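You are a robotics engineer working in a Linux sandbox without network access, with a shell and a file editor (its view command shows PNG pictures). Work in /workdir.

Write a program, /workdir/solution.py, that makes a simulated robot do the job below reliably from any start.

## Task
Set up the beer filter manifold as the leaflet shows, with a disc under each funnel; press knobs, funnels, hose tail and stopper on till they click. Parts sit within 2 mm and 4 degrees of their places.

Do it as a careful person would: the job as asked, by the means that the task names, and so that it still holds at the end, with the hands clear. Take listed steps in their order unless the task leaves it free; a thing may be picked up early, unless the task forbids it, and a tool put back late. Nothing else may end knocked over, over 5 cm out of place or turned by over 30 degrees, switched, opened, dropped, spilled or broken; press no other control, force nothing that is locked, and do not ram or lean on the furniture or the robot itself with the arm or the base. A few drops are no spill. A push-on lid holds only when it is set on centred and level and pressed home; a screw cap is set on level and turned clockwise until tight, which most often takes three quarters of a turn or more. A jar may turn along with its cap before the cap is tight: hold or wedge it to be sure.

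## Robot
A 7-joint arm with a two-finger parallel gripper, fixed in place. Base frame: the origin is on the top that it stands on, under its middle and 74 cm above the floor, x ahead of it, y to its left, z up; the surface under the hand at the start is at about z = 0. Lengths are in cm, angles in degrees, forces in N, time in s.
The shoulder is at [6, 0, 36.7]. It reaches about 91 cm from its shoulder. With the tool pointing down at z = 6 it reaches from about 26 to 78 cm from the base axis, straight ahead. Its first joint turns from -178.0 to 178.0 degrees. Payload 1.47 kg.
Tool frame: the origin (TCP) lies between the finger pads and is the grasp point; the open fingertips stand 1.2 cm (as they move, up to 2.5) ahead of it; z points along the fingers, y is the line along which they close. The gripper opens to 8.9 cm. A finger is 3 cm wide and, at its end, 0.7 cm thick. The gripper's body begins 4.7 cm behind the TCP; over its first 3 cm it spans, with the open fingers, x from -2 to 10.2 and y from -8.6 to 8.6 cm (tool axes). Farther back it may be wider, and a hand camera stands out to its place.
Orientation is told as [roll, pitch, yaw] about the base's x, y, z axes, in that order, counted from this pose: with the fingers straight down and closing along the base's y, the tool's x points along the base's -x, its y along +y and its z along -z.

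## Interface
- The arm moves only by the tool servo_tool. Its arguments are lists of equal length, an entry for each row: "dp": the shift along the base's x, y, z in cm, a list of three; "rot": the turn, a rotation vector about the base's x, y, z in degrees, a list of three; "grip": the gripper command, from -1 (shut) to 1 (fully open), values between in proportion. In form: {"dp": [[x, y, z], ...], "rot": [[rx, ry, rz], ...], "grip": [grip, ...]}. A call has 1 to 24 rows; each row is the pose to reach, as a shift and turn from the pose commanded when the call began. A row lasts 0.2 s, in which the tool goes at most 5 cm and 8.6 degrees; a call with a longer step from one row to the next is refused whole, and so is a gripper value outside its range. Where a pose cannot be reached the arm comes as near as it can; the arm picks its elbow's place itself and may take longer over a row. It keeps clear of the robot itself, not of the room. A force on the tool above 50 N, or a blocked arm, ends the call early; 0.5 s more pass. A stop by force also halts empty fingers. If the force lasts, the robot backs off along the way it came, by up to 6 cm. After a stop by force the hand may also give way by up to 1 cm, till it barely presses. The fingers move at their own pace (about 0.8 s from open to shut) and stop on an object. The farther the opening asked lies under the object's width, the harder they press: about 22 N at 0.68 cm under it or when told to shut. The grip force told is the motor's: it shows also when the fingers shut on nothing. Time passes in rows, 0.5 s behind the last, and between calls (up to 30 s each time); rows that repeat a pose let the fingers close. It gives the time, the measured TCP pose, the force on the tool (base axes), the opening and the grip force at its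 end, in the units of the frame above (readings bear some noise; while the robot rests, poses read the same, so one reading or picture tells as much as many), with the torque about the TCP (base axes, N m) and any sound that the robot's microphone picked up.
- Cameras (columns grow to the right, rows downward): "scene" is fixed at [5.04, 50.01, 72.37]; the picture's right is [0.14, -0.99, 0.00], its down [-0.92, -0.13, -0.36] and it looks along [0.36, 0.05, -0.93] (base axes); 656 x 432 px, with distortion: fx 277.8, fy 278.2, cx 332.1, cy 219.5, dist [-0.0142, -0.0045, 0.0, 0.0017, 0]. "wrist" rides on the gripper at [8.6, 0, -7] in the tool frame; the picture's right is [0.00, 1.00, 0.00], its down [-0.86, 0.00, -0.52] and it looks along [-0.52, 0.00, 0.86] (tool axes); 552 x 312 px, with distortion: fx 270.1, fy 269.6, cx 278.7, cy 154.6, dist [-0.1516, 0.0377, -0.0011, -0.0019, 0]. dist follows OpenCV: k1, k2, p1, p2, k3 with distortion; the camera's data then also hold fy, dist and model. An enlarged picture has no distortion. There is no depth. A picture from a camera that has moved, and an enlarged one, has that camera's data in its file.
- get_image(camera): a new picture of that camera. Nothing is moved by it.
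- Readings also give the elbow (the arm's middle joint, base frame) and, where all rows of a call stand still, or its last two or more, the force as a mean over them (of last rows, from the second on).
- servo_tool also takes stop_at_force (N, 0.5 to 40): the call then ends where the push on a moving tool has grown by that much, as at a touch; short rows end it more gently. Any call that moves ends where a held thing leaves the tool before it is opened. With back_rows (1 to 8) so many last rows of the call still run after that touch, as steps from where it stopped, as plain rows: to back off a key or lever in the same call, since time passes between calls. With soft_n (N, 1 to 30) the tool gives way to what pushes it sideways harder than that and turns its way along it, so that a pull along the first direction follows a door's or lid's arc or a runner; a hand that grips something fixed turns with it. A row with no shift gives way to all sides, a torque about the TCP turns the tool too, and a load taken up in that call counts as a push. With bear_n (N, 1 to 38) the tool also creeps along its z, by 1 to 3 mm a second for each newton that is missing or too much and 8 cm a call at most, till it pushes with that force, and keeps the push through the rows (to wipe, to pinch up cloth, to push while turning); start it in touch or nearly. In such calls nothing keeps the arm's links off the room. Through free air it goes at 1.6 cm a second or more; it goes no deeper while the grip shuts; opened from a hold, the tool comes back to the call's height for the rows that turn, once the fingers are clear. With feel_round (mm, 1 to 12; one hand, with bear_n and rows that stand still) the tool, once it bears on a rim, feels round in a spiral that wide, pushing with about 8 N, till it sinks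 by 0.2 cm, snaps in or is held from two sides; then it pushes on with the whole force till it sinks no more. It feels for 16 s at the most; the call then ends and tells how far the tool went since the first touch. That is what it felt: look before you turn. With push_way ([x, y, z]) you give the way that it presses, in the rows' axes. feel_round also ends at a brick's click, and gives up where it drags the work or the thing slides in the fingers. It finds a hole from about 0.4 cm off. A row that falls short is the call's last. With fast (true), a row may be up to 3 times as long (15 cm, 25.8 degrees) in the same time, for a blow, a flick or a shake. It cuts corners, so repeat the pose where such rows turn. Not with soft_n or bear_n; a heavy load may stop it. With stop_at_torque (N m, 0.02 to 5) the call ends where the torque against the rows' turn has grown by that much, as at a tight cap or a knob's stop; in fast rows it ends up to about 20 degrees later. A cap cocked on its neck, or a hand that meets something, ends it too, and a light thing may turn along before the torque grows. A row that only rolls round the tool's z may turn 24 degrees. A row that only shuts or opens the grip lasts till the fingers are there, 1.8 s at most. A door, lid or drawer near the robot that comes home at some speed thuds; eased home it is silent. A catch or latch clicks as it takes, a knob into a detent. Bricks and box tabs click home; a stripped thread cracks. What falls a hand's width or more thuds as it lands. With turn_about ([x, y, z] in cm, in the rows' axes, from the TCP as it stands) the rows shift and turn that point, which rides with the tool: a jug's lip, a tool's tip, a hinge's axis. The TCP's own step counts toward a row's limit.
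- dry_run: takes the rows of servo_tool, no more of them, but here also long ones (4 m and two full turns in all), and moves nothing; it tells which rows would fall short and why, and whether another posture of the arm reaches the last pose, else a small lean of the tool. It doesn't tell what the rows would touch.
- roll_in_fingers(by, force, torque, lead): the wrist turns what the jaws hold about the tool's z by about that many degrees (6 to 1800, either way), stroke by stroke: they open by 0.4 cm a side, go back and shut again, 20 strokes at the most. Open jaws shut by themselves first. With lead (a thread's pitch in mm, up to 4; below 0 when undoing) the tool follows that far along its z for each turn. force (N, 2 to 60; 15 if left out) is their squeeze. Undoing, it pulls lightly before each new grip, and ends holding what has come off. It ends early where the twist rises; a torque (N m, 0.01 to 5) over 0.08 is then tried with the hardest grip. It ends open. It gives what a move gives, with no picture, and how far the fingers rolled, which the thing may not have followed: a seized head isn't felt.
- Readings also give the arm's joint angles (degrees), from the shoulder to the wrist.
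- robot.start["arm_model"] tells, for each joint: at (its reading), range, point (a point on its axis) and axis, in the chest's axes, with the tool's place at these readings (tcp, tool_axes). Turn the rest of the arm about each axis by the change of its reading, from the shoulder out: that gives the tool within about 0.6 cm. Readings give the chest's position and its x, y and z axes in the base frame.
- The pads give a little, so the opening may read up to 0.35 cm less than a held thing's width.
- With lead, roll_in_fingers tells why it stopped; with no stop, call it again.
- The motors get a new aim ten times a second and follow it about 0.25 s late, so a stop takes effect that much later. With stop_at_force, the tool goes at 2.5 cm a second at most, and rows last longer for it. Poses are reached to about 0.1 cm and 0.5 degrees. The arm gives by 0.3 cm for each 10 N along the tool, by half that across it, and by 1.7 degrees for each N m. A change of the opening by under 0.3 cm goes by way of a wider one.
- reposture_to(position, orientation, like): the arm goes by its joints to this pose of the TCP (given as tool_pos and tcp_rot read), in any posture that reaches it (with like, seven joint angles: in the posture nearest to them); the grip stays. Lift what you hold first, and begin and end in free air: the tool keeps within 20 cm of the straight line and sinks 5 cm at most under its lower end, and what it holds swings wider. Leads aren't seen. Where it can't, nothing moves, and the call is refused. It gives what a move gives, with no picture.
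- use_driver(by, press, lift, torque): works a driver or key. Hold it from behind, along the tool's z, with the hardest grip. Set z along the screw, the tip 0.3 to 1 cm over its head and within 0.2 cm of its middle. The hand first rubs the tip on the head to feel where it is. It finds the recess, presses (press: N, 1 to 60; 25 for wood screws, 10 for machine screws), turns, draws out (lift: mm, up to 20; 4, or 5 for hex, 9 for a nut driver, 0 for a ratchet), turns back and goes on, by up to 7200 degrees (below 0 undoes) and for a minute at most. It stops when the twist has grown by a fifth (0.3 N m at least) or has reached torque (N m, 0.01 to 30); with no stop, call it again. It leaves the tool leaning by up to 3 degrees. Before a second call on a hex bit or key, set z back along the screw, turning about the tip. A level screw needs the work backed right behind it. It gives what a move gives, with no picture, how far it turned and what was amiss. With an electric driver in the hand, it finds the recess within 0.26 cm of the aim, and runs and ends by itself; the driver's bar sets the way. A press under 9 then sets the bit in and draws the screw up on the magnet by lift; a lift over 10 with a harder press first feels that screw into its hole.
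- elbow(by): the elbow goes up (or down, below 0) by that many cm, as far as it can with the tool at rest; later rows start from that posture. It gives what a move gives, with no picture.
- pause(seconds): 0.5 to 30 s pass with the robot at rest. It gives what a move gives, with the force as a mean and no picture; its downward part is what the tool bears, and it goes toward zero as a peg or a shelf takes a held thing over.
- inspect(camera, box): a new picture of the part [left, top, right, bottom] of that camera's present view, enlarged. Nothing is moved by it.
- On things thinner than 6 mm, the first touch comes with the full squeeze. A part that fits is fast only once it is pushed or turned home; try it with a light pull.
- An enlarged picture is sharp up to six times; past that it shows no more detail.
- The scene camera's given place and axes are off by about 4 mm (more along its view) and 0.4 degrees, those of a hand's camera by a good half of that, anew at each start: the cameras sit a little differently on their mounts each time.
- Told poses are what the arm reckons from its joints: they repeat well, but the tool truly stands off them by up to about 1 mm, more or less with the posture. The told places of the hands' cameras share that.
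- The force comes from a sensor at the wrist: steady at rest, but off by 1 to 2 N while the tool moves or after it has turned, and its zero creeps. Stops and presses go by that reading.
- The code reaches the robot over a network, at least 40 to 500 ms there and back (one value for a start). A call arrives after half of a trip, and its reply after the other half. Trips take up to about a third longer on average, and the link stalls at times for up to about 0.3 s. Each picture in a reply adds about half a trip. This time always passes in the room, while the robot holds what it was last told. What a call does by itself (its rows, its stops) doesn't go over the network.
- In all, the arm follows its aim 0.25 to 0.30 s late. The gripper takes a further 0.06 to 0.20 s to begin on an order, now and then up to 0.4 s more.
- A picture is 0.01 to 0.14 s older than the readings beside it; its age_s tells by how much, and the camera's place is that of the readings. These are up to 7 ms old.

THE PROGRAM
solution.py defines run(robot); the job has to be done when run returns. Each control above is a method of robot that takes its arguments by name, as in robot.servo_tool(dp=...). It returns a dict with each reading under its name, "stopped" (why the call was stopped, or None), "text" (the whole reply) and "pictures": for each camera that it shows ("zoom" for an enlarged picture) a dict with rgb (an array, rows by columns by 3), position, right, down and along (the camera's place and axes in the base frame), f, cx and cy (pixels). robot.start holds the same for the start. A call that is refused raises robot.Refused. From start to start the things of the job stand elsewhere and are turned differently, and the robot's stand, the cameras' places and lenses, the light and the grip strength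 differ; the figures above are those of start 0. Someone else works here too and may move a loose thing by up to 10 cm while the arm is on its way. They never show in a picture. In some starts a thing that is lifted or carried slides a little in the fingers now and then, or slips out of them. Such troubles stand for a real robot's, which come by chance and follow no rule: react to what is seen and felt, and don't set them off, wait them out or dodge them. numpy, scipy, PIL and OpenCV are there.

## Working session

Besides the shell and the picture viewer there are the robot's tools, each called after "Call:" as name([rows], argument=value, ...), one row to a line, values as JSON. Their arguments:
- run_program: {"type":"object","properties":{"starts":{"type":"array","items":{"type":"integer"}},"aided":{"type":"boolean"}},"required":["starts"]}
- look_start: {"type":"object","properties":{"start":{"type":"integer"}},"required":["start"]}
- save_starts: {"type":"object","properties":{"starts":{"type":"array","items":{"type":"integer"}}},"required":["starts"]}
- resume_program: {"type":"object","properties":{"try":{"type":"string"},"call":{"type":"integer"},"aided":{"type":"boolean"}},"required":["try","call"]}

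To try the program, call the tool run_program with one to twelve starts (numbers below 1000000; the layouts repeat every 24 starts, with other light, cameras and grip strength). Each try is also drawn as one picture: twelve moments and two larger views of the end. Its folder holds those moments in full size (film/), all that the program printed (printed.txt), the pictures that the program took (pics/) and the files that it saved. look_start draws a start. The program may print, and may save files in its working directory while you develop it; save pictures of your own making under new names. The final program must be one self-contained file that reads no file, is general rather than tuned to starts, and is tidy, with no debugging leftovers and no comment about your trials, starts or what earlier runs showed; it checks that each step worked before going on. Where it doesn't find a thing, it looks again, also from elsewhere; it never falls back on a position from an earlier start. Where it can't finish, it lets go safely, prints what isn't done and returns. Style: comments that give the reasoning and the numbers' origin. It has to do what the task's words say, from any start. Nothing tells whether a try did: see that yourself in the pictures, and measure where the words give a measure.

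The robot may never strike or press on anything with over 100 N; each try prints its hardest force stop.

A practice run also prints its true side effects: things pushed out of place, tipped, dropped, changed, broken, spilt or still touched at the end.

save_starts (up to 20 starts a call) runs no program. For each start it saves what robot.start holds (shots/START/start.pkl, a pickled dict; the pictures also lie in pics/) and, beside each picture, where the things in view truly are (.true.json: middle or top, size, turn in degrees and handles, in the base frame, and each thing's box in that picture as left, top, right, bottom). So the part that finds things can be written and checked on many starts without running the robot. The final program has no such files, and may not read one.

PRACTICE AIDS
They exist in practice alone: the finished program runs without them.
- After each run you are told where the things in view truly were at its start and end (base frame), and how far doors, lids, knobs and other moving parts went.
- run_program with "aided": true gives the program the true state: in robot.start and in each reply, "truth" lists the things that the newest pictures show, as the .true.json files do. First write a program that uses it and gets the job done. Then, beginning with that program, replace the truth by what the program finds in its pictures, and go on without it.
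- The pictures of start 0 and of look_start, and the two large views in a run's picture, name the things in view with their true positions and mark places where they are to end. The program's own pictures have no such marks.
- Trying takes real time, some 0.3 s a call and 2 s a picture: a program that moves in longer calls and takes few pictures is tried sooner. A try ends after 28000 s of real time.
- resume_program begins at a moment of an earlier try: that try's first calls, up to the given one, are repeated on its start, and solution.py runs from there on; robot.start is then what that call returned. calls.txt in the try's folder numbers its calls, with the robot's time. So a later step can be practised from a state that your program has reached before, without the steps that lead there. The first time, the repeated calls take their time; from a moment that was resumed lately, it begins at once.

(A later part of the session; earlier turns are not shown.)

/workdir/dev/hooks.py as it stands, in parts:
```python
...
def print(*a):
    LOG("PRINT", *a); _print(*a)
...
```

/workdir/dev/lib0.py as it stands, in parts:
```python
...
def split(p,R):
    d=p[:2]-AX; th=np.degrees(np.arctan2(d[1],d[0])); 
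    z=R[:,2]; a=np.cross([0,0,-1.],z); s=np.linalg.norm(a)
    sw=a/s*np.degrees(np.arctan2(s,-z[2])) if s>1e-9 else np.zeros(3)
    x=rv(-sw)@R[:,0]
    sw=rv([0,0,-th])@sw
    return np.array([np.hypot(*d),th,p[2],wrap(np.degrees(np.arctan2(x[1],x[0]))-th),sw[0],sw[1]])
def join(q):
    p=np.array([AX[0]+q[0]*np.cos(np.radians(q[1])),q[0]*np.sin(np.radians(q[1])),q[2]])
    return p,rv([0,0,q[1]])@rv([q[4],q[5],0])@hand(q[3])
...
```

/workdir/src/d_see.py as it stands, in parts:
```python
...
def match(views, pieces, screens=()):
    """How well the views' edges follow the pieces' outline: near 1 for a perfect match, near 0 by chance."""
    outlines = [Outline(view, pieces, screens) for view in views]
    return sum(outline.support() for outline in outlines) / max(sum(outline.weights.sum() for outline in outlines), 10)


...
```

Call:
run_program(starts=[3,6,7,2])

```text
start 3: the program ran to its end; ended at 1414 s after 861 calls; force stops 0; side effects: none; picture: runs/016_start3/film.png
truly, at the start (base frame, cm): filter manifold middle [31.3, -17.0, 4.1], turned -90.0 degrees; filter head middle [23.1, -41.5, 1.9], turned -104.0 degrees; sintered disc middle [33.4, -41.1, 2.1], turned -90.0 degrees; funnel lid middle [39.5, 12.8, 1.4], turned -14.0 degrees; filter head middle [27.2, -69.5, 2.7], turned -145.0 degrees; sintered disc middle [33.4, -49.1, 2.1], turned -90.0 degrees; funnel lid middle [37.7, 26.7, 1.4], turned -104.0 degrees; filter head middle [18.5, -68.3, 2.7], turned -99.0 degrees; sintered disc middle [33.4, -57.1, 2.1], turned -90.0 degrees; funnel lid middle [48.9, 20.5, 1.4], turned 81.0 degrees; filter funnel middle [42.6, -11.1, 3.4], turned 98.0 degrees; valve knob middle [43.4, 5.1, 1.0], turned -13.0 degrees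; filter funnel middle [50.0, 30.9, 3.4], turned -92.0 degrees; valve knob middle [20.7, -9.8, 1.0], turned 130.0 degrees; filter funnel middle [26.8, 15.6, 3.4], turned 121.0 degrees; valve knob middle [21.1, -2.5, 1.0], turned 134.0 degrees
truly, at the end (base frame, cm): filter manifold middle [31.2, -17.0, 4.1], turned -90.0 degrees; funnel lid middle [31.4, -7.6, 17.6], turned -53.0 degrees; funnel lid middle [31.4, -26.5, 17.6], turned 168.0 degrees; funnel lid middle [31.4, -17.1, 17.6], turned 22.0 degrees; filter funnel middle [31.4, -7.5, 13.5], turned 60.0 degrees; valve knob middle [26.2, -26.5, 5.8], turned 13.0 degrees; filter funnel middle [31.4, -26.5, 13.5], turned -175.0 degrees; valve knob middle [26.2, -7.5, 5.8], turned 139.0 degrees; filter funnel middle [31.4, -17.0, 13.5], turned 52.0 degrees; valve knob middle [26.2, -17.0, 5.8], turned -42.0 degrees; hose tail middle [31.4, -32.5, 7.5], turned -143.0 degrees; manifold leaflet middle [61.9, -17.0, 13.3], turned -90.0 degrees; fitting holder middle [44.0, -47.0, 1.3], turned -90.0 degrees; disc rest middle [33.4, -49.1, 0.9], turned -90.0 degrees; filter head holder middle [16.2, -47.1, 1.8], turned -111.0 degrees
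Looking again, as the stopper lies otherwise than it seemed.
Looking again, as the filter head is not where it was.
Looking again, as the filter head is not where it was.
Looking again, as the filter head is not where it was.
Looking again, as there is no way to grasp the filter head.
Looking again, as there is no way to grasp the filter head.

start 6: the program ran to its end; ended at 810 s after 509 calls; force stops 0; side effects: none; picture: runs/016_start6/film.png
truly, at the start (base frame, cm): filter manifold middle [27.8, 7.2, 4.1], turned -87.0 degrees; filter head middle [26.0, -44.8, 2.7], turned -9.0 degrees; sintered disc middle [28.7, -18.0, 2.1], turned -90.0 degrees; funnel lid middle [40.9, 17.5, 1.4], turned 123.0 degrees; filter head middle [7.2, -28.0, 2.7], turned -114.0 degrees; sintered disc middle [28.7, -26.0, 2.1], turned -90.0 degrees; funnel lid middle [56.7, 47.3, 1.4], turned 142.0 degrees; filter head middle [50.2, -31.7, 2.7], turned -90.0 degrees; sintered disc middle [28.7, -34.0, 2.1], turned -90.0 degrees; funnel lid middle [19.6, 45.3, 1.4], turned -120.0 degrees; filter funnel middle [26.0, 33.3, 3.4], turned 0.0 degrees; valve knob middle [14.8, 26.5, 1.0], turned -36.0 degrees; filter funnel middle [5.3, 36.8, 3.4], turned -21.0 degrees; valve knob middle [45.4, 45.5, 1.0], turned -15.0 degrees; filter funnel middle [22.5, 56.8, 3.4], turned 65.0 degrees; valve knob middle [44.6, 37.4, 1.0], turned -152.0 degrees
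truly, at the end (base frame, cm): filter manifold middle [27.8, 7.2, 4.1], turned -87.0 degrees; filter head middle [28.5, -2.3, 8.3], turned 52.0 degrees; sintered disc middle [27.4, 16.8, 10.9], turned -20.0 degrees; funnel lid middle [40.9, 17.5, 1.4], turned 123.0 degrees; filter head middle [27.5, 16.7, 8.3], turned -61.0 degrees; sintered disc middle [28.0, 7.3, 10.9], turned -19.0 degrees; funnel lid middle [56.7, 47.3, 1.4], turned 142.0 degrees; filter head middle [28.0, 7.2, 8.3], turned -36.0 degrees; sintered disc middle [17.0, -10.4, 0.3], turned 9.0 degrees; funnel lid middle [19.6, 45.3, 1.4], turned -120.0 degrees; filter funnel middle [26.0, 33.3, 3.4], turned 0.0 degrees; valve knob middle [22.2, 16.4, 5.8], turned 32.0 degrees; filter funnel middle [5.3, 36.8, 3.4], turned -21.0 degrees; valve knob middle [23.3, -2.6, 5.8], turned -47.0 degrees; filter funnel middle [22.5, 56.8, 3.4], turned 65.0 degrees; valve knob middle [22.8, 6.9, 5.8], turned -62.0 degrees
Looking again, as the valve knob is not home.
Looking again, as the valve knob is not home.
Looking again, as the stopper is not where it was.
Looking again, as there is no way to grasp the stopper.
Looking again, as it slipped out of the fingers.
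Looking again, as there is no way to grasp the disc.
Looking again, as a move was refused: it found no way there; nothing moved.
Looking again, as a move was refused: it found no way there; nothing moved.
Looking again, as a move was refused: it found no way there; nothing moved.
Looking again, as a move was refused: it found no way there; nothing moved.
Looking again, as a move was refused: it found no way there; nothing moved.
Looking again, as a move was refused: it found no way there; nothing moved.
Looking again, as a move was refused: it found no way there; nothing moved.
Looking again, as a move was refused: it found no way there; nothing moved.
Stopped, as a disc could not be put on.
Not done: the funnel on the left socket.
Not done: the lid on the left socket.
Not done: the funnel on the middle socket.
Not done: the lid on the middle socket.
Not done: the disc on the right socket.
Not done: the funnel on the right socket.
Not done: the lid on the right socket.

start 7: the program ran to its end; ended at 1017 s after 677 calls; force stops 0; side effects: none; picture: runs/016_start7/film.png
truly, at the start (base frame, cm): filter manifold middle [24.9, 18.6, 4.1], turned -96.0 degrees; filter head middle [30.9, -39.8, 2.7], turned -124.0 degrees; sintered disc middle [31.0, -9.1, 2.1], turned -86.0 degrees; funnel lid middle [37.7, 50.1, 1.4], turned -162.0 degrees; filter head middle [44.6, -30.0, 2.7], turned 31.0 degrees; sintered disc middle [31.5, -17.0, 2.1], turned -86.0 degrees; funnel lid middle [45.3, 11.5, 1.4], turned -126.0 degrees; filter head middle [13.7, -31.6, 2.7], turned 93.0 degrees; sintered disc middle [32.1, -25.0, 2.1], turned -86.0 degrees; funnel lid middle [35.7, 67.2, 1.4], turned 85.0 degrees; filter funnel middle [27.7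, 46.5, 3.4], turned -58.0 degrees; valve knob middle [44.6, 20.9, 1.0], turned 1.0 degrees; filter funnel middle [55.2, 42.7, 3.4], turned 136.0 degrees; valve knob middle [13.4, 53.3, 1.0], turned 153.0 degrees; filter funnel middle [55.7, 55.4, 3.4], turned 58.0 degrees; valve knob middle [37.6, 15.2, 1.0], turned 173.0 degrees
truly, at the end (base frame, cm): filter manifold middle [24.9, 18.6, 4.1], turned -96.0 degrees; funnel lid middle [25.1, 18.5, 17.6], turned -166.0 degrees; funnel lid middle [26.1, 28.0, 17.6], turned -86.0 degrees; funnel lid middle [24.2, 9.1, 17.6], turned -95.0 degrees; filter funnel middle [26.1, 28.0, 13.5], turned -67.0 degrees; valve knob middle [19.9, 19.1, 5.8], turned 61.0 degrees; filter funnel middle [25.1, 18.6, 13.5], turned 136.0 degrees; valve knob middle [18.9, 9.6, 5.8], turned -179.0 degrees; filter funnel middle [24.1, 9.1, 13.5], turned -105.0 degrees; valve knob middle [20.9, 28.5, 5.8], turned -168.0 degrees; hose tail middle [23.5, 3.1, 7.5], turned 168.0 degrees; end stopper middle [26.7, 34.0, 6.6], turned 110.0 degrees
Looking again, as the valve knob is not where it was.
Looking again, as the valve knob is not home.
Looking again, as the valve knob is not home.

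start 2: the program ran to its end; ended at 1009 s after 667 calls; force stops 1, the hardest at 50 N; side effects: none; picture: runs/016_start2/film.png
truly, at the start (base frame, cm): filter manifold middle [29.5, 14.8, 4.1], turned -78.0 degrees; filter head middle [44.6, 5.4, 2.7], turned -7.0 degrees; sintered disc middle [32.0, -10.5, 2.1], turned -87.0 degrees; funnel lid middle [6.4, 28.3, 1.4], turned 16.0 degrees; filter head middle [22.7, -19.7, 3.7], turned -93.0 degrees; sintered disc middle [32.4, -18.5, 2.1], turned -87.0 degrees; funnel lid middle [45.0, 31.5, 1.4], turned 116.0 degrees; filter head middle [12.9, -30.0, 2.7], turned 11.0 degrees; sintered disc middle [32.9, -26.5, 2.1], turned -87.0 degrees; funnel lid middle [51.3, 40.7, 1.4], turned -104.0 degrees; filter funnel middle [29.1, 62.9, 3.4], turned 100.0 degrees; valve knob middle [44.5, 44.0, 1.0], turned -23.0 degrees; filter funnel middle [23.8, 51.6, 3.4], turned 115.0 degrees; valve knob middle [3.1, 56.3, 1.0], turned 125.0 degrees; filter funnel middle [10.7, 46.9, 3.4], turned 129.0 degrees; valve knob middle [35.9, 46.2, 1.0], turned 36.0 degrees
truly, at the end (base frame, cm): filter manifold middle [29.5, 14.8, 4.1], turned -79.0 degrees; funnel lid middle [29.7, 14.9, 17.6], turned -107.0 degrees; funnel lid middle [27.8, 24.2, 17.6], turned 119.0 degrees; funnel lid middle [31.6, 5.6, 17.6], turned -108.0 degrees; filter funnel middle [31.6, 5.6, 13.5], turned 36.0 degrees; valve knob middle [24.6, 13.8, 5.8], turned 20.0 degrees; filter funnel middle [27.7, 24.1, 13.5], turned 117.0 degrees; valve knob middle [26.4, 4.5, 5.8], turned 51.0 degrees; filter funnel middle [29.7, 14.8, 13.5], turned 70.0 degrees; valve knob middle [22.7, 23.1, 5.8], turned 118.0 degrees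; hose tail middle [32.7, -0.4, 7.5], turned 38.0 degrees; end stopper middle [26.6, 30.0, 6.6], turned 64.0 degrees; manifold leaflet middle [61.9, 13.0, 13.3], turned -90.0 degrees
Looking again, as the disc did not go into its seat.
Looking again, as it slipped out of the fingers.
```

```bash
cd /workdir; cat > dev/brief.py <<'EOF'
"""Show only the lines of a log that are out of the ordinary, with the PLAN line they belong to."""
import sys,re,ast
def nums(s): return [float(x) for x in re.findall(r'-?\d+\.?\d*',s)]
for d in sys.argv[1:]:
    print('=====',d); plan=None; shown=True
    for l in open(f'{d}/log.txt'):
        l=l.rstrip(); m=re.match(r'\[\s*(\d+)\s+(\d+)s #(\d+)\] (.*)',l)
        if not m: print(l[:200]); continue
        n,b=m.group(3),m.group(4).strip(); odd=True
        if b.startswith('PLAN'):
            plan=f'#{n} {b}'; shown=False; v=nums(b.split('gaps')[1])
            odd=not re.search(r' t0 -> .*(valve|port|socket) a-?(0|6|13) ',b) or min(v)<0.15
            if odd: print(plan[:200]); shown=True
            continue
        if b.startswith('look ') and 'none' not in b: v=nums(b); odd=v[0]<0.55 or max(map(abs,v[1:4]))>0.3 or (abs(v[5])>0.01 and abs(v[5]-1.8)>0.01 and abs(v[5]-1)>.01)
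        elif b.startswith('took'): v=nums(b); odd=max(map(abs,v[:3]))>0.15
        elif b.startswith('seat'): v=nums(b); odd='False' in b or v[0]<0.48 or max(map(abs,v[1:3]))>0.2
        elif b.startswith('load'): v=nums(b); odd=v[0]<0.55 or max(map(abs,v[1:4]))>0.3 or max(map(abs,v[4:7]))>3
        elif b.startswith('insert'): v=nums(b); odd='False' in b or abs(v[2])>0.22
        elif b.startswith('check'): v=nums(b); odd='False' in b or v[0]<0.5 or max(map(abs,v[1:3]))>0.14
        elif b.startswith(('survey','manifold','settled')) or 'it sank and bears' in b: odd=False
        elif b.startswith('found'): odd=True; b=' '.join(x for x in re.findall(r'\w+\[[^]]*\]:\S+',b) if float(x.split(':')[1][:4])<0.62 or 't' in x.split(':')[1]); b='found %d; weak: '%len(re.findall(r'\]:',l))+b
        if odd:
            if not shown and plan: print(plan[:200]); shown=True
            print(f'   #{n}',b[:230], f'({m.group(1)}s)' if b=='END' else '')
EOF
python dev/brief.py runs/016_start3 runs/016_start6
```

```text
===== runs/016_start3
   #73 found 17; weak: head[-1.8, 74.0, 2.4]:0.56t89 
#100 PLAN valve knob [21.08, -2.53, 0.0] t0 -> middle valve a-25 w2.4 tip [-0.06, 0.81] gaps 1.08 0.99
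#187 PLAN stopper [48.9, -15.95, 1.0] t0 -> black port a0 w2.1 tip [0.0, 1.55] gaps 1.28 0.36
   #191 look 0.71 d [0.05, 0.17, -1.0] tilt 0.0 low -0.0 along% -1.15 
   #192 PRINT Looking again, as the stopper lies otherwise than it seemed. 
#222 PLAN filter head [-1.81, 74.04, 2.39] t89 -> left socket a-70 w4.8 tip [-0.7, 4.37] gaps 37.28 1.53
   #228 look none 
   #229 PRINT Looking again, as the filter head is not where it was. 
   #239 look_round [-4.4, 73.48, 2.4] gone [] new [] 
#276 PLAN filter head [18.32, -68.47, 0.0] t0 -> middle socket a0 w4.8 tip [0.0, 3.48] gaps 7.59 2.7
   #356 found 10; weak: head[-1.6, 71.8, 2.4]:0.56t89 
#356 PLAN filter head [-1.57, 71.82, 2.37] t89 -> right socket a55 w4.8 tip [0.74, 4.11] gaps 35.76 1.87
   #361 look none 
   #362 PRINT Looking again, as the filter head is not where it was. 
   #371 look_round [-4.17, 71.27, 2.39] gone [] new [] 
   #418 found 10; weak: head[-16.1, -30.2, 3.3]:0.55t100 
#418 PLAN filter head [-16.09, -30.24, 3.35] t100 -> right socket a55 w4.8 tip [0.27, 3.7] gaps 8.54 1.43
   #423 look none 
   #424 PRINT Looking again, as the filter head is not where it was. 
   #434 look_round [-13.49, -30.25, 2.84] gone [] new [] 
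   #481 found 10; weak: head[66.6, 41.9, 0.9]:0.55t69 
   #481 PRINT Looking again, as there is no way to grasp the filter head. 
   #491 look_round [66.71, 44.39, 1.79] gone [] new [('filter head', [70.3, 45.0, 1.0], 77, np.float64(0.44))] 
   #491 PRINT Looking again, as there is no way to grasp the filter head. 
   #500 look_round [70.29, 44.96, 1.04] gone [] new [] 
   #547 found 10; weak: head[20.7, -40.3, 1.3]:0.59t75 
#547 PLAN filter head [20.68, -40.34, 1.31] t75 -> right socket a-25 w4.8 tip [-0.46, 3.63] gaps 0.95 2.71
   #571 load 0.7 d [-0.26, 0.0, 0.07] turn [0.06, -4.43, -0.03] 
#640 PLAN disc [33.31, -57.15, 1.8] t0 -> right socket a0 w4.0 tip [0.0, 0.2] gaps 0.47 4.39
   #671 check disc True flat 0.86 [-0.05, -0.16] free 0.99 along% 0.48 tilt 0.58 
#822 PLAN lid [37.66, 26.67, 0.0] t0 -> right socket a0 w1.6 tip [0.0, 1.15] gaps 21.98 4.86
   #861 END (1108s)
===== runs/016_start6
   #73 found 17; weak: tail[34.3, -28.1, 1.0]:0.57t86 
#100 PLAN valve knob [44.47, 37.45, 0.0] t0 -> middle valve a-13 w2.4 tip [-0.09, 0.56] gaps 5.04 0.83
   #131 PRESSED [] 
   #135 PRINT Looking again, as the valve knob is not home. 
   #138 PRESSED [] 
   #141 PRINT Looking again, as the valve knob is not home. 
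   #151 look_round [22.77, 6.88, 4.8] gone [] new [] 
#151 PLAN valve knob [22.79, 6.88, 4.85] t0 -> middle valve a-25 w2.4 tip [-1.32, 0.96] gaps 0.45 0.94
   #156 look 0.9 d [0.03, 0.01, -0.02] tilt 0.0 low 4.83 along% 0.0 
   #159 look 0.8 d [-0.01, 0.0, 0.0] tilt 0.0 low 4.83 along% 0.0 
   #163 ['heard: pop'] 
#209 PLAN hose tail [34.26, -28.08, 0.96] t86 -> [11.08, -52.2, 1.04] a-90 w2.1 tip [-0.5, 0.9] gaps 0.42 7.38
#231 PLAN hose tail [11.12, -52.26, 0.95] t89 -> red port a-55 w1.1 tip [0.1, 3.24] gaps 5.79 1.1
   #257 load 0.75 d [-0.02, -0.03, 0.63] turn [-0.26, -4.09, 0.38] 
#266 PLAN stopper [42.22, -2.98, 0.0] t0 -> black port a0 w2.1 tip [0.0, 1.55] gaps 1.49 0.39
   #273 look none 
   #274 PRINT Looking again, as the stopper is not where it was. 
   #283 look_round [42.3, -2.99, 1.6] gone [] new [('stopper', [25.4, 8.4, 1.6], 0, np.float64(0.71))] 
   #283 PRINT Looking again, as there is no way to grasp the stopper. 
   #293 look_round [25.37, 8.38, 1.6] gone [] new [('stopper', [41.9, 4.7, 1.1], 93, np.float64(0.75))] 
#293 PLAN stopper [41.76, 6.28, 1.2] t93 -> black port a55 w2.1 tip [-0.26, 1.7] gaps 1.84 0.07
#471 PLAN disc [28.67, -33.94, 1.8] t0 -> right socket a0 w4.0 tip [0.0, 0.2] gaps 0.47 4.0
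   #488 ['heard: thud'] 
   #488 STOPPED the held thing left the tool; the commanded pose is now the measured one [28.07, -5.62, 18.94] [0.0, -0.2, -0.1] 0.0 
   #488 PRINT Looking again, as it slipped out of the fingers. 
   #498 look_round [28.07, -5.62, 18.94] gone [] new [('disc', [16.9, -10.4, 0.3], 0, np.float64(0.96))] 
   #498 PRINT Looking again, as there is no way to grasp the disc. 
   #499 PRINT Looking again, as a move was refused: it found no way there; nothing moved. 
   #499 PRINT Looking again, as a move was refused: it found no way there; nothing moved. 
   #499 PRINT Looking again, as a move was refused: it found no way there; nothing moved. 
   #499 PRINT Looking again, as a move was refused: it found no way there; nothing moved. 
   #499 PRINT Looking again, as a move was refused: it found no way there; nothing moved. 
   #499 PRINT Looking again, as a move was refused: it found no way there; nothing moved. 
   #499 PRINT Looking again, as a move was refused: it found no way there; nothing moved. 
   #499 PRINT Looking again, as a move was refused: it found no way there; nothing moved. 
   #499 PRINT Stopped, as a disc could not be put on. 
   #501 PRINT Not done: the funnel on the left socket. 
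   #501 PRINT Not done: the lid on the left socket. 
   #501 PRINT Not done: the funnel on the middle socket. 
   #501 PRINT Not done: the lid on the middle socket. 
   #501 PRINT Not done: the disc on the right socket. 
   #501 PRINT Not done: the funnel on the right socket. 
   #501 PRINT Not done: the lid on the right socket. 
   #501 END (629s)
```

```bash
cd /workdir && python dev/brief.py runs/016_start7 runs/016_start2; grep -c settled runs/016_*/log.txt; grep -h settled runs/016_start7/log.txt | head -8
```

```text
===== runs/016_start7
   #72 found 17; weak: tail[50.6, -12.7, 1.0]:0.57t88 
#102 PLAN valve knob [44.65, 20.84, 0.0] t0 -> middle valve a0 w2.4 tip [0.0, 0.25] gaps 4.17 0.78
   #127 FEEL [0.04, 0.03, 0.83] 
#131 PLAN valve knob [13.53, 53.26, 0.0] t0 -> right valve a-13 w2.4 tip [0.52, 0.52] gaps 5.89 0.35
   #139 look none 
   #140 PRINT Looking again, as the valve knob is not where it was. 
   #150 look_round [13.47, 53.28, 1.0] gone [] new [('valve knob', [19.2, 60.5, 1.0], 0, np.float64(0.93))] 
#150 PLAN valve knob [19.19, 60.51, 0.0] t0 -> right valve a-13 w2.4 tip [0.52, 0.52] gaps 4.89 0.35
   #180 check valve knob True flat 0.73 [-0.15, -0.05] free 0.87 along% -0.87 tilt 0.18 
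   #180 PRESSED [] 
   #183 PRINT Looking again, as the valve knob is not home. 
   #186 PRESSED [] 
   #189 PRINT Looking again, as the valve knob is not home. 
   #211 look_round [18.91, 9.57, 4.8] gone [] new [] 
#211 PLAN valve knob [18.88, 9.58, 4.96] t0 -> right valve a-25 w2.4 tip [-1.32, 0.96] gaps 0.55 0.92
   #215 look 0.88 d [0.01, -0.02, -0.02] tilt 0.0 low 4.95 along% 0.0 
   #218 look 0.84 d [0.03, 0.04, 0.03] tilt 0.0 low 4.98 along% 0.0 
#234 PLAN hose tail [50.64, -12.65, 1.01] t88 -> [17.49, -51.18, 1.04] a-90 w2.1 tip [-0.5, 1.5] gaps 0.13 8.03
#257 PLAN hose tail [17.48, -51.24, 1.05] t90 -> red port a-55 w2.1 tip [0.0, 2.1] gaps 3.61 0.19
#639 PLAN lid [35.77, 67.08, 0.0] t0 -> right socket a6 w1.6 tip [0.06, 1.25] gaps 29.33 4.36
   #677 END (741s)
===== runs/016_start2
   #74 found 17; weak:  
#105 PLAN valve knob [44.48, 44.07, 0.0] t0 -> middle valve a0 w2.4 tip [0.0, 0.25] gaps 2.85 0.82
   #137 STOPPED stopped in row 7: the force on the tool passed its limit at 50 N (the readings are from after the stop); the commanded pose is now the measured one [24.7, 13.85, 9.3] [-0.2, -0.1, -0.1] 0.27 
   #138 PRESSED ['snap'] 
#197 PLAN stopper [50.0, -14.86, 0.0] t0 -> black port a0 w2.1 tip [0.0, 1.55] gaps 1.59 0.37
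   #221 FEEL [0.02, 0.07, 1.12] 
#313 PLAN disc [32.01, -10.56, 1.8] t0 -> left socket a0 w4.0 tip [0.0, 0.2] gaps 0.47 4.49
   #340 FEEL [-0.05, 0.08, 0.0] 
   #341 insert False [-0.06, 0.11, -0.3] F [0.61, 0.2, -2.02] [] 
   #352 FEEL [-0.03, 0.04, 0.02] 
   #353 insert False [-0.04, 0.07, -0.31] F [0.35, -0.05, -1.51] [] 
   #367 FEEL [-0.05, 0.03, 0.01] 
   #368 insert False [-0.0, -0.04, -0.36] F [-0.26, -0.46, -1.88] [] 
   #369 PRINT Looking again, as the disc did not go into its seat. 
   #374 ['heard: thud'] 
   #374 STOPPED the held thing left the tool; the commanded pose is now the measured one [45.83, -35.93, 17.96] [1.4, 0.8, -0.5] 0.0 
   #374 PRINT Looking again, as it slipped out of the fingers. 
   #385 look_round [45.83, -35.93, 17.96] gone [] new [('disc', [46.0, -38.5, 0.3], 0, np.float64(0.99))] 
#627 PLAN lid [51.35, 40.74, 0.0] t0 -> right socket a0 w1.6 tip [0.0, 1.15] gaps 4.1 4.61
   #667 END (762s)
runs/016_start2/log.txt:12
runs/016_start3/log.txt:32
runs/016_start6/log.txt:5
runs/016_start7/log.txt:14
[  15   27s #22]     settled [-0.03, -0.07, -0.03]
[  21   37s #32]     settled [0.06, -0.09, -0.02]
[  26   43s #39]     settled [0.09, -0.07, -0.02]
[  28   46s #43]     settled [0.11, 0.0, -0.02]
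[ 143  200s #135]     settled [0.13, -0.02, 0.04]
[ 164  229s #153]     settled [0.02, -0.05, 0.07]
[ 378  474s #308]     settled [-0.01, -0.04, -0.08]
[ 413  518s #335]     settled [0.0, 0.04, 0.07]
```

```bash
cd /workdir; ls; wc -l src/*.py; cat src/a_geom.py src/b_view.py
```

```text
dev
pics
runs
shots
solution.py
src
start0
  171 src/a_geom.py
  167 src/b_view.py
  172 src/c_parts.py
  270 src/d_see.py
  213 src/e_arm.py
  189 src/f_plan.py
  119 src/g_bench.py
  283 src/h_job.py
 1584 total
import contextlib
import itertools
import re

import cv2
import numpy as np
from scipy.spatial.transform import Rotation

UP = np.array([0.0, 0.0, 1.0])
SHOULDER = np.array([6.0, 0.0, 0.0])  # the foot of the first joint's axis


def unit(v):
    v = np.asarray(v, float)
    return v / np.maximum(np.linalg.norm(v, axis=-1, keepdims=True), 1e-12)


def turn(vector):
    """The matrix of a rotation vector in degrees."""
    return Rotation.from_rotvec(np.asarray(vector, float), degrees=True).as_matrix()


def turn_vector(matrix):
    return Rotation.from_matrix(matrix).as_rotvec(degrees=True)


def swing(a, b):
    """The rotation vector of the shortest turn from direction a to direction b."""
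    normal = np.cross(a, b)
    if np.linalg.norm(normal) < 1e-9:
        normal = across(a)
    return unit(normal) * angle(a, b)


def angle(a, b):
    return np.degrees(np.arctan2(np.linalg.norm(np.cross(a, b)), np.dot(a, b)))


def across(axis):
    """Some unit vector at right angles to the axis."""
    return unit(np.cross(axis, np.eye(3)[np.argmin(np.abs(axis))]))


def wrap(degrees):
    return (degrees + 180.0) % 360.0 - 180.0


def bearing(v):
    return np.degrees(np.arctan2(v[1], v[0]))


def level(degrees):
    """The level unit vector with that bearing."""
    return np.array([np.cos(np.radians(degrees)), np.sin(np.radians(degrees)), 0.0])


def apart(a, b):
    """The distance between two points as seen from above."""
    return np.hypot(a[0] - b[0], a[1] - b[1])


class Pose:
    """A rigid motion: the place and the axes (columns) of one frame in another."""

    def __init__(self, place=(0.0, 0.0, 0.0), axes=np.eye(3)):
        self.place, self.axes = np.array(place, float), np.array(axes, float)

    def __matmul__(self, other):
        return Pose(self.apply(other.place), self.axes @ other.axes)

    def inverse(self):
        return Pose(-self.place @ self.axes, self.axes.T)

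    def apply(self, points):
        return np.asarray(points, float) @ self.axes.T + self.place

    def local(self, points):
        return (np.asarray(points, float) - self.place) @ self.axes

    def shifted(self, shift):
        return Pose(self.place + shift, self.axes)

    def turned(self, vector, about):
        matrix = turn(vector)
        return Pose(about + matrix @ (self.place - about), matrix @ self.axes)

    @property
    def axis(self):
        return self.axes[:, 2]


def standing(foot, axis=UP):
    """The pose of a round part from the middle of its foot and its axis."""
    return Pose(foot, turn(swing(UP, axis)))


class Shape:
    """A solid of revolution, given by its half section: (radius, height) corners, counterclockwise."""

    CELL = 0.02

    def __init__(self, section, unseen=()):
        self.section = np.array(section, float)
        self.radius, self.height = self.section.max(0)
        self.bottom = self.section[:, 1].min()
        self.middle = np.array([0.0, 0.0, (self.bottom + self.height) / 2])
        self.bound = np.hypot(self.radius, (self.height - self.bottom) / 2)
        self.rims = [i for i, (r, _) in enumerate(self.section) if r > 0 and i not in unseen]
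        cells = (self.section - [0, self.bottom]) / self.CELL + [0, 1]
        size = np.ceil(cells.max(0)).astype(int) + 3
        solid = np.zeros(size[::-1], np.uint8)
        cv2.fillPoly(solid, [np.round(cells * 16).astype(np.int32)], 1, shift=4)
        # Worn down by two cells, so that a point on the surface does not hide itself.
        self.solid = cv2.erode(solid, np.ones((5, 5), np.uint8)).astype(bool)
        self.known = {}

    def hides(self, points, eye):
        """Which of the points (own frame) does the solid hide from the eye?"""
        ways = unit(eye - points)
        nearest = np.einsum("ij,ij->i", self.middle - points, ways)
        close = np.linalg.norm(points + nearest[:, None] * ways - self.middle, axis=1) < self.bound
        steps = np.maximum(nearest[close, None] + np.arange(-self.bound, self.bound, 0.06), 0)
        samples = points[close, None] + steps[..., None] * ways[close, None]
        rows = np.clip((samples[..., 2] - self.bottom) / self.CELL + 1.5, 0, len(self.solid) - 1)
        columns = np.minimum(np.hypot(samples[..., 0], samples[..., 1]) / self.CELL + 0.5, self.solid.shape[1] - 1)
        hidden = np.zeros(len(points), bool)
        hidden[close] = self.solid[rows.astype(int), columns.astype(int)].any(1)
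        return hidden

    def edges(self, eye, spacing):
        """Points, tangents and weights (own frame) of the rims and side outlines that show from the eye."""
        sight = eye - self.middle
        # As the solid is round, eyes at about the same slant and distance share one result, turned about the axis.
        key = round(angle(sight, UP) / 1.5), round(10 * np.log(np.linalg.norm(sight))), round(4 * np.log(spacing))
            slant = np.radians(1.5 * key[0])
            self.known[key] = self.trace(self.middle + np.exp(key[1] / 10) * np.array([np.sin(slant), 0, np.cos(slant)]), np.exp(key[2] / 4))
        points, tangents, weights = self.known[key]
        axes = turn(UP * bearing(sight))
        return points @ axes.T, tangents @ axes.T, weights

    def trace(self, eye, spacing):
        points, tangents = [], []
        for r, z in self.section[self.rims]:
            # Spread evenly as the eye sees the rim, not as it is.
            phi = np.linspace(0, 2 * np.pi, 361)
            ring, along = np.c_[r * np.cos(phi), r * np.sin(phi), z + 0 * phi], np.c_[-np.sin(phi), np.cos(phi), 0 * phi]
            length = np.cumsum(np.linalg.norm(np.cross(along, unit(eye - ring)), axis=1)) * r * phi[1]
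            chosen = np.searchsorted(length, np.arange(spacing / 2, length[-1], spacing))
            points.append(ring[chosen])
            tangents.append(along[chosen])
        for (r0, z0), (r1, z1) in zip(self.section, self.section[1:]):
            if z1 - z0 < 0.2 or r0 == 0:
                continue
            # A cone's outline lies where its normal is at right angles to the line of sight.
            cosine = (r0 + (r1 - r0) / (z1 - z0) * (eye[2] - z0)) / max(eye[0], 1e-6)
            if abs(cosine) < 1:
                for phi in np.arccos(cosine) * np.array([-1, 1]):
                    ends = np.array([[r * np.cos(phi), r * np.sin(phi), z] for r, z in ((r0, z0), (r1, z1))])
                    count = int(np.linalg.norm(np.cross(ends[1] - ends[0], unit(eye - ends[0]))) / spacing) + 1
                    points.append(ends[0] + np.outer((np.arange(count) + 0.5) / count, ends[1] - ends[0]))
                    tangents.append(np.tile(unit(ends[1] - ends[0]), (count, 1)))
        points, tangents = np.vstack(points), np.vstack(tangents)
        seen = ~self.hides(points, eye)
        points, tangents = points[seen], tangents[seen]
        # An edge with the solid on both of its sides may not show at all, so it counts for less.
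        ways = unit(points - eye)
        aside = 0.15 * unit(np.cross(tangents, ways))
        behind = points + 2 * self.bound * ways
        inner = self.hides(behind + aside, eye) & self.hides(behind - aside, eye)
        return points, tangents, np.where(inner, 0.25, 1.0)
# Hue, its spread, and the least and most saturation, read from pictures balanced on the table.
COLOURS = {"green": (128, 30, 0.25, 1), "red": (2, 14, 0.4, 1), "blue": (217, 20, 0.35, 1), "amber": (33, 12, 0.22, 0.7),
           "cream": (40, 25, 0.085, 0.2), "ivory": (40, 30, 0.07, 0.22), "pale": (50, 50, 0.035, 0.11),
           "steel": (0, 180, 0, 0.1), "black": (0, 180, 0, 0.3)}


class Rig:
    """What is learnt about the hand's camera: how it truly sits against its told place, and its colour cast."""

    def __init__(self):
        self.error, self.cast = Pose(), np.ones(3, np.float32)


class View:
    """An enlarged (and so undistorted) picture, with its camera's told pose and its edge field."""

    def __init__(self, picture, told, rig, screens=()):
        self.picture, self.told, self.rig, self.screens, self.tints = picture, told, rig, list(screens), {}
        self.f, self.centre, rgb = picture["f"], np.array([picture["cx"], picture["cy"]]), np.ascontiguousarray(picture["rgb"])
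        # A picture is pure black where it reaches beyond what the camera sees.
        self.valid = cv2.dilate(255 * (rgb.max(2) > 0).astype(np.uint8), np.ones((3, 3), np.uint8))
        self.valid = cv2.erode(self.valid, np.ones((11, 11), np.uint8), borderValue=0)
        self.rgb = cv2.GaussianBlur(rgb.astype(np.float32), (0, 0), 0.9)
        self.slopes = [cv2.Sobel(self.rgb, cv2.CV_32F, *order, scale=1 / 8) for order in ((1, 0), (0, 1))]
        # Most of a picture is bare table, so the lower slopes measure the grain.
        self.grain = max(np.percentile(np.linalg.norm(self.slopes[0], axis=2)[self.valid > 0], 35), 0.25)
        self.field = edge_field(*self.slopes, self.grain) * (self.valid > 0)[..., None]

    @property
    def camera(self):
        return self.told @ self.rig.error

    def reduced(self, point, scale):
        """The same view with no more than about that many pixels to the centimetre at the point."""
        factor = scale / self.scale(point)
        if factor > 0.7:
            return self
        cx, cy = (self.centre + 0.5) * factor - 0.5
        rgb = cv2.resize(self.picture["rgb"], None, fx=factor, fy=factor, interpolation=cv2.INTER_AREA)
        return View(dict(self.picture, rgb=rgb, f=self.f * factor, cx=cx, cy=cy), self.told, self.rig, self.screens)

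    def tint(self, colour):
        """1 where the picture has that colour, else 0. The table counts as neutral grey."""
        if colour not in self.tints:
            rgb = cv2.GaussianBlur(self.rgb, (0, 0), 0.8) / self.rig.cast
            hue, saturation, value = cv2.split(cv2.cvtColor(rgb, cv2.COLOR_RGB2HSV))
            middle, spread, least, most = COLOURS[colour]
            fits = (np.abs(wrap(hue - middle)) <= spread) & (saturation >= least) & (saturation <= most)
            if colour in ("black", "ivory", "pale"):
                small = cv2.resize(np.clip(value, 0, 255).astype(np.uint8), None, fx=1 / 8, fy=1 / 8, interpolation=cv2.INTER_AREA)
                around = cv2.resize(cv2.medianBlur(small, 19), value.shape[::-1])
                fits &= value < 0.75 * around if colour == "black" else value > 1.15 * around
            self.tints[colour] = (fits & (self.valid > 0)).astype(np.float32)
        return self.tints[colour]

    def pixels(self, points):
        seen = self.camera.local(points)
        return seen[..., :2] / np.maximum(seen[..., 2:], 0.1) * self.f + self.centre

    def rays(self, pixels):
        flat = (np.asarray(pixels, float) - self.centre) / self.f
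        return np.concatenate([flat, np.ones_like(flat[..., :1])], -1) @ self.camera.axes.T

    def at_height(self, pixels, z):
        rays = self.rays(pixels)
        return self.camera.place + rays * (z - self.camera.place[2]) / np.minimum(rays[..., 2:], -1e-3)

    def scale(self, point):
        """Pixels to the centimetre at that point."""
        return self.f / max(self.camera.local(point)[2], 1.0)

    def shows(self, points):
        return sample(self.valid, self.pixels(points)) > 200

    def sees(self, points, screens=()):
        """Which of the points show, with none of the screens ((shape, pose) pairs) in the way?"""
        seen, eye = self.shows(points), self.camera.place
        for shape, pose in [*self.screens, *screens]:
            if seen.any():
                seen[seen] = ~shape.hides(pose.local(points[seen]), pose.local(eye))
        return seen

    def margin(self, point):
        """How far (pixels) the point lies inside the picture's border."""
        pixel = self.pixels(point)
        return min(*pixel, *(self.valid.shape[::-1] - pixel))


def sample(image, pixels):
    """The image's values at fractional pixels; 0 outside it."""
    pixels = np.asarray(pixels, np.float32)
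    if pixels.size == 0:
        return np.zeros(pixels.shape[:-1] + image.shape[2:], image.dtype)
    grid = pixels if pixels.ndim == 3 else pixels.reshape(-1, 1, 2)
    return cv2.remap(image, np.ascontiguousarray(grid), None, cv2.INTER_LINEAR).reshape(pixels.shape[:-1] + image.shape[2:])


def edge_field(dx, dy, grain):
    """Edge directions as doubled angles (so their sign drops out): length 1 for a sharp edge, 0 for grain and shading."""
    xx, yy, xy = (dx * dx).sum(2), (dy * dy).sum(2), (dx * dy).sum(2)
    # Shading keeps its slope when it is blurred; an edge loses most of it.
    kept = (dx * cv2.GaussianBlur(dx, (0, 0), 3.5) + dy * cv2.GaussianBlur(dy, (0, 0), 3.5)).sum(2) / (xx + yy + 1e-6)
    return np.dstack([xx - yy, 2 * xy]) * (np.clip(3.5 * (1 - kept), 0, 1) / (xx + yy + (3 * grain) ** 2))[..., None]


class Outline:
    """The edges that a view should show of the pieces ((shape, pose) pairs), as a point every few pixels."""

    def __init__(self, view, pieces, screens=(), spacing=4.0):
        eye, found = view.camera.place, []
        for shape, pose in pieces:
            points, tangents, weights = np.zeros((0, 3)), np.zeros((0, 3)), np.zeros(0)
            if view.margin(pose.apply(shape.middle)) > -1.5 * shape.bound * view.scale(pose.place):
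                points, tangents, weights = shape.edges(pose.local(eye), spacing / view.scale(pose.place))
            points, tangents = pose.apply(points), tangents @ pose.axes.T
            seen = view.sees(points, [other for other in [*pieces, *screens] if other[1] is not pose])
            found.append((points[seen], tangents[seen], weights[seen]))
        self.points, tangents, self.weights = (np.concatenate(column) for column in zip(*found))
        self.view, self.pixels = view, view.pixels(self.points)
        across_x, across_y = unit(view.pixels(self.points + 0.01 * tangents) - self.pixels).T[::-1] * [[-1], [1]]
        self.normals = np.c_[across_x, across_y]
        self.doubled = np.c_[across_x ** 2 - across_y ** 2, 2 * across_x * across_y]

    def support(self):
        """The weighted sum of how well the picture's edges follow it: 1 a point if perfectly, 0 by chance."""
        return float((sample(self.view.field, self.pixels) * self.doubled).sum(1) @ self.weights)


class EdgeSearch:
    """The picture's edges within reach (pixels) of each point of an outline, measured along its normal."""

    def __init__(self, outline, reach):
        view, normals, seen = outline.view, outline.normals, outline.view.camera.local(outline.points)
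        steps = np.arange(-reach, reach + 0.1, 0.5)
        grid = outline.pixels[:, None] + steps[:, None] * normals[:, None]
        dx, dy = (sample(slope, grid) for slope in view.slopes)
        slope = np.linalg.norm(dx * normals[:, None, :1] + dy * normals[:, None, 1:], axis=2)
        before, here, after = slope[:, :-2], slope[:, 1:-1], slope[:, 2:]
        self.offsets = steps[1:-1] + 0.25 * np.clip((after - before) / np.maximum(2 * here - before - after, 1e-6), -2, 2)
        strength = np.maximum((sample(view.field, grid[:, 1:-1]) * outline.doubled[:, None]).sum(2), 0)
        self.strength = strength ** 2 * ((here > before) & (here >= after))
        # How many pixels each point moves along its normal for a shift of 1 cm in the room.
        rates = np.c_[normals, -(normals * seen[:, :2]).sum(1) / seen[:, 2]] * view.f / seen[:, 2:]
        self.rates, self.points, self.weights = rates @ view.camera.axes.T, outline.points, outline.weights

    def motion(self, about, axes=np.eye(3)):
        """The same for shifts along the axes (cm) and turns round them (degrees), as six columns."""
        return np.c_[self.rates @ axes, np.radians(np.cross(self.points - about, self.rates) @ axes)]


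def settle(searches, rates, spreads, blurs, so_far=0.0):
    """The change of the unknowns that lays the outlines on the picture's edges.

    Each point is drawn to the edges near it, with a range (blurs, pixels) that shrinks step by step,
    so that it ends on one edge or lets go. Spreads are the unknowns' expected sizes.
    """
    offsets, strength, trust = (np.concatenate([getattr(s, name) for s in searches]) for name in ("offsets", "strength", "weights"))
    change, stiffness = np.zeros(rates.shape[1]), 4 / np.asarray(spreads, float) ** 2
    for blur in np.repeat(blurs, 3):
        pull = strength * np.exp(-0.5 * ((offsets - (rates @ change)[:, None]) / blur) ** 2)
        total = pull.sum(1)
        aims, weights = (pull * offsets).sum(1) / (total + 1e-9), np.sqrt(trust) * total / (total + 0.2) / blur ** 2
        change = np.linalg.solve((rates.T * weights) @ rates + np.diag(stiffness),
                                 rates.T @ (weights * aims) - stiffness * so_far)
    return change
```

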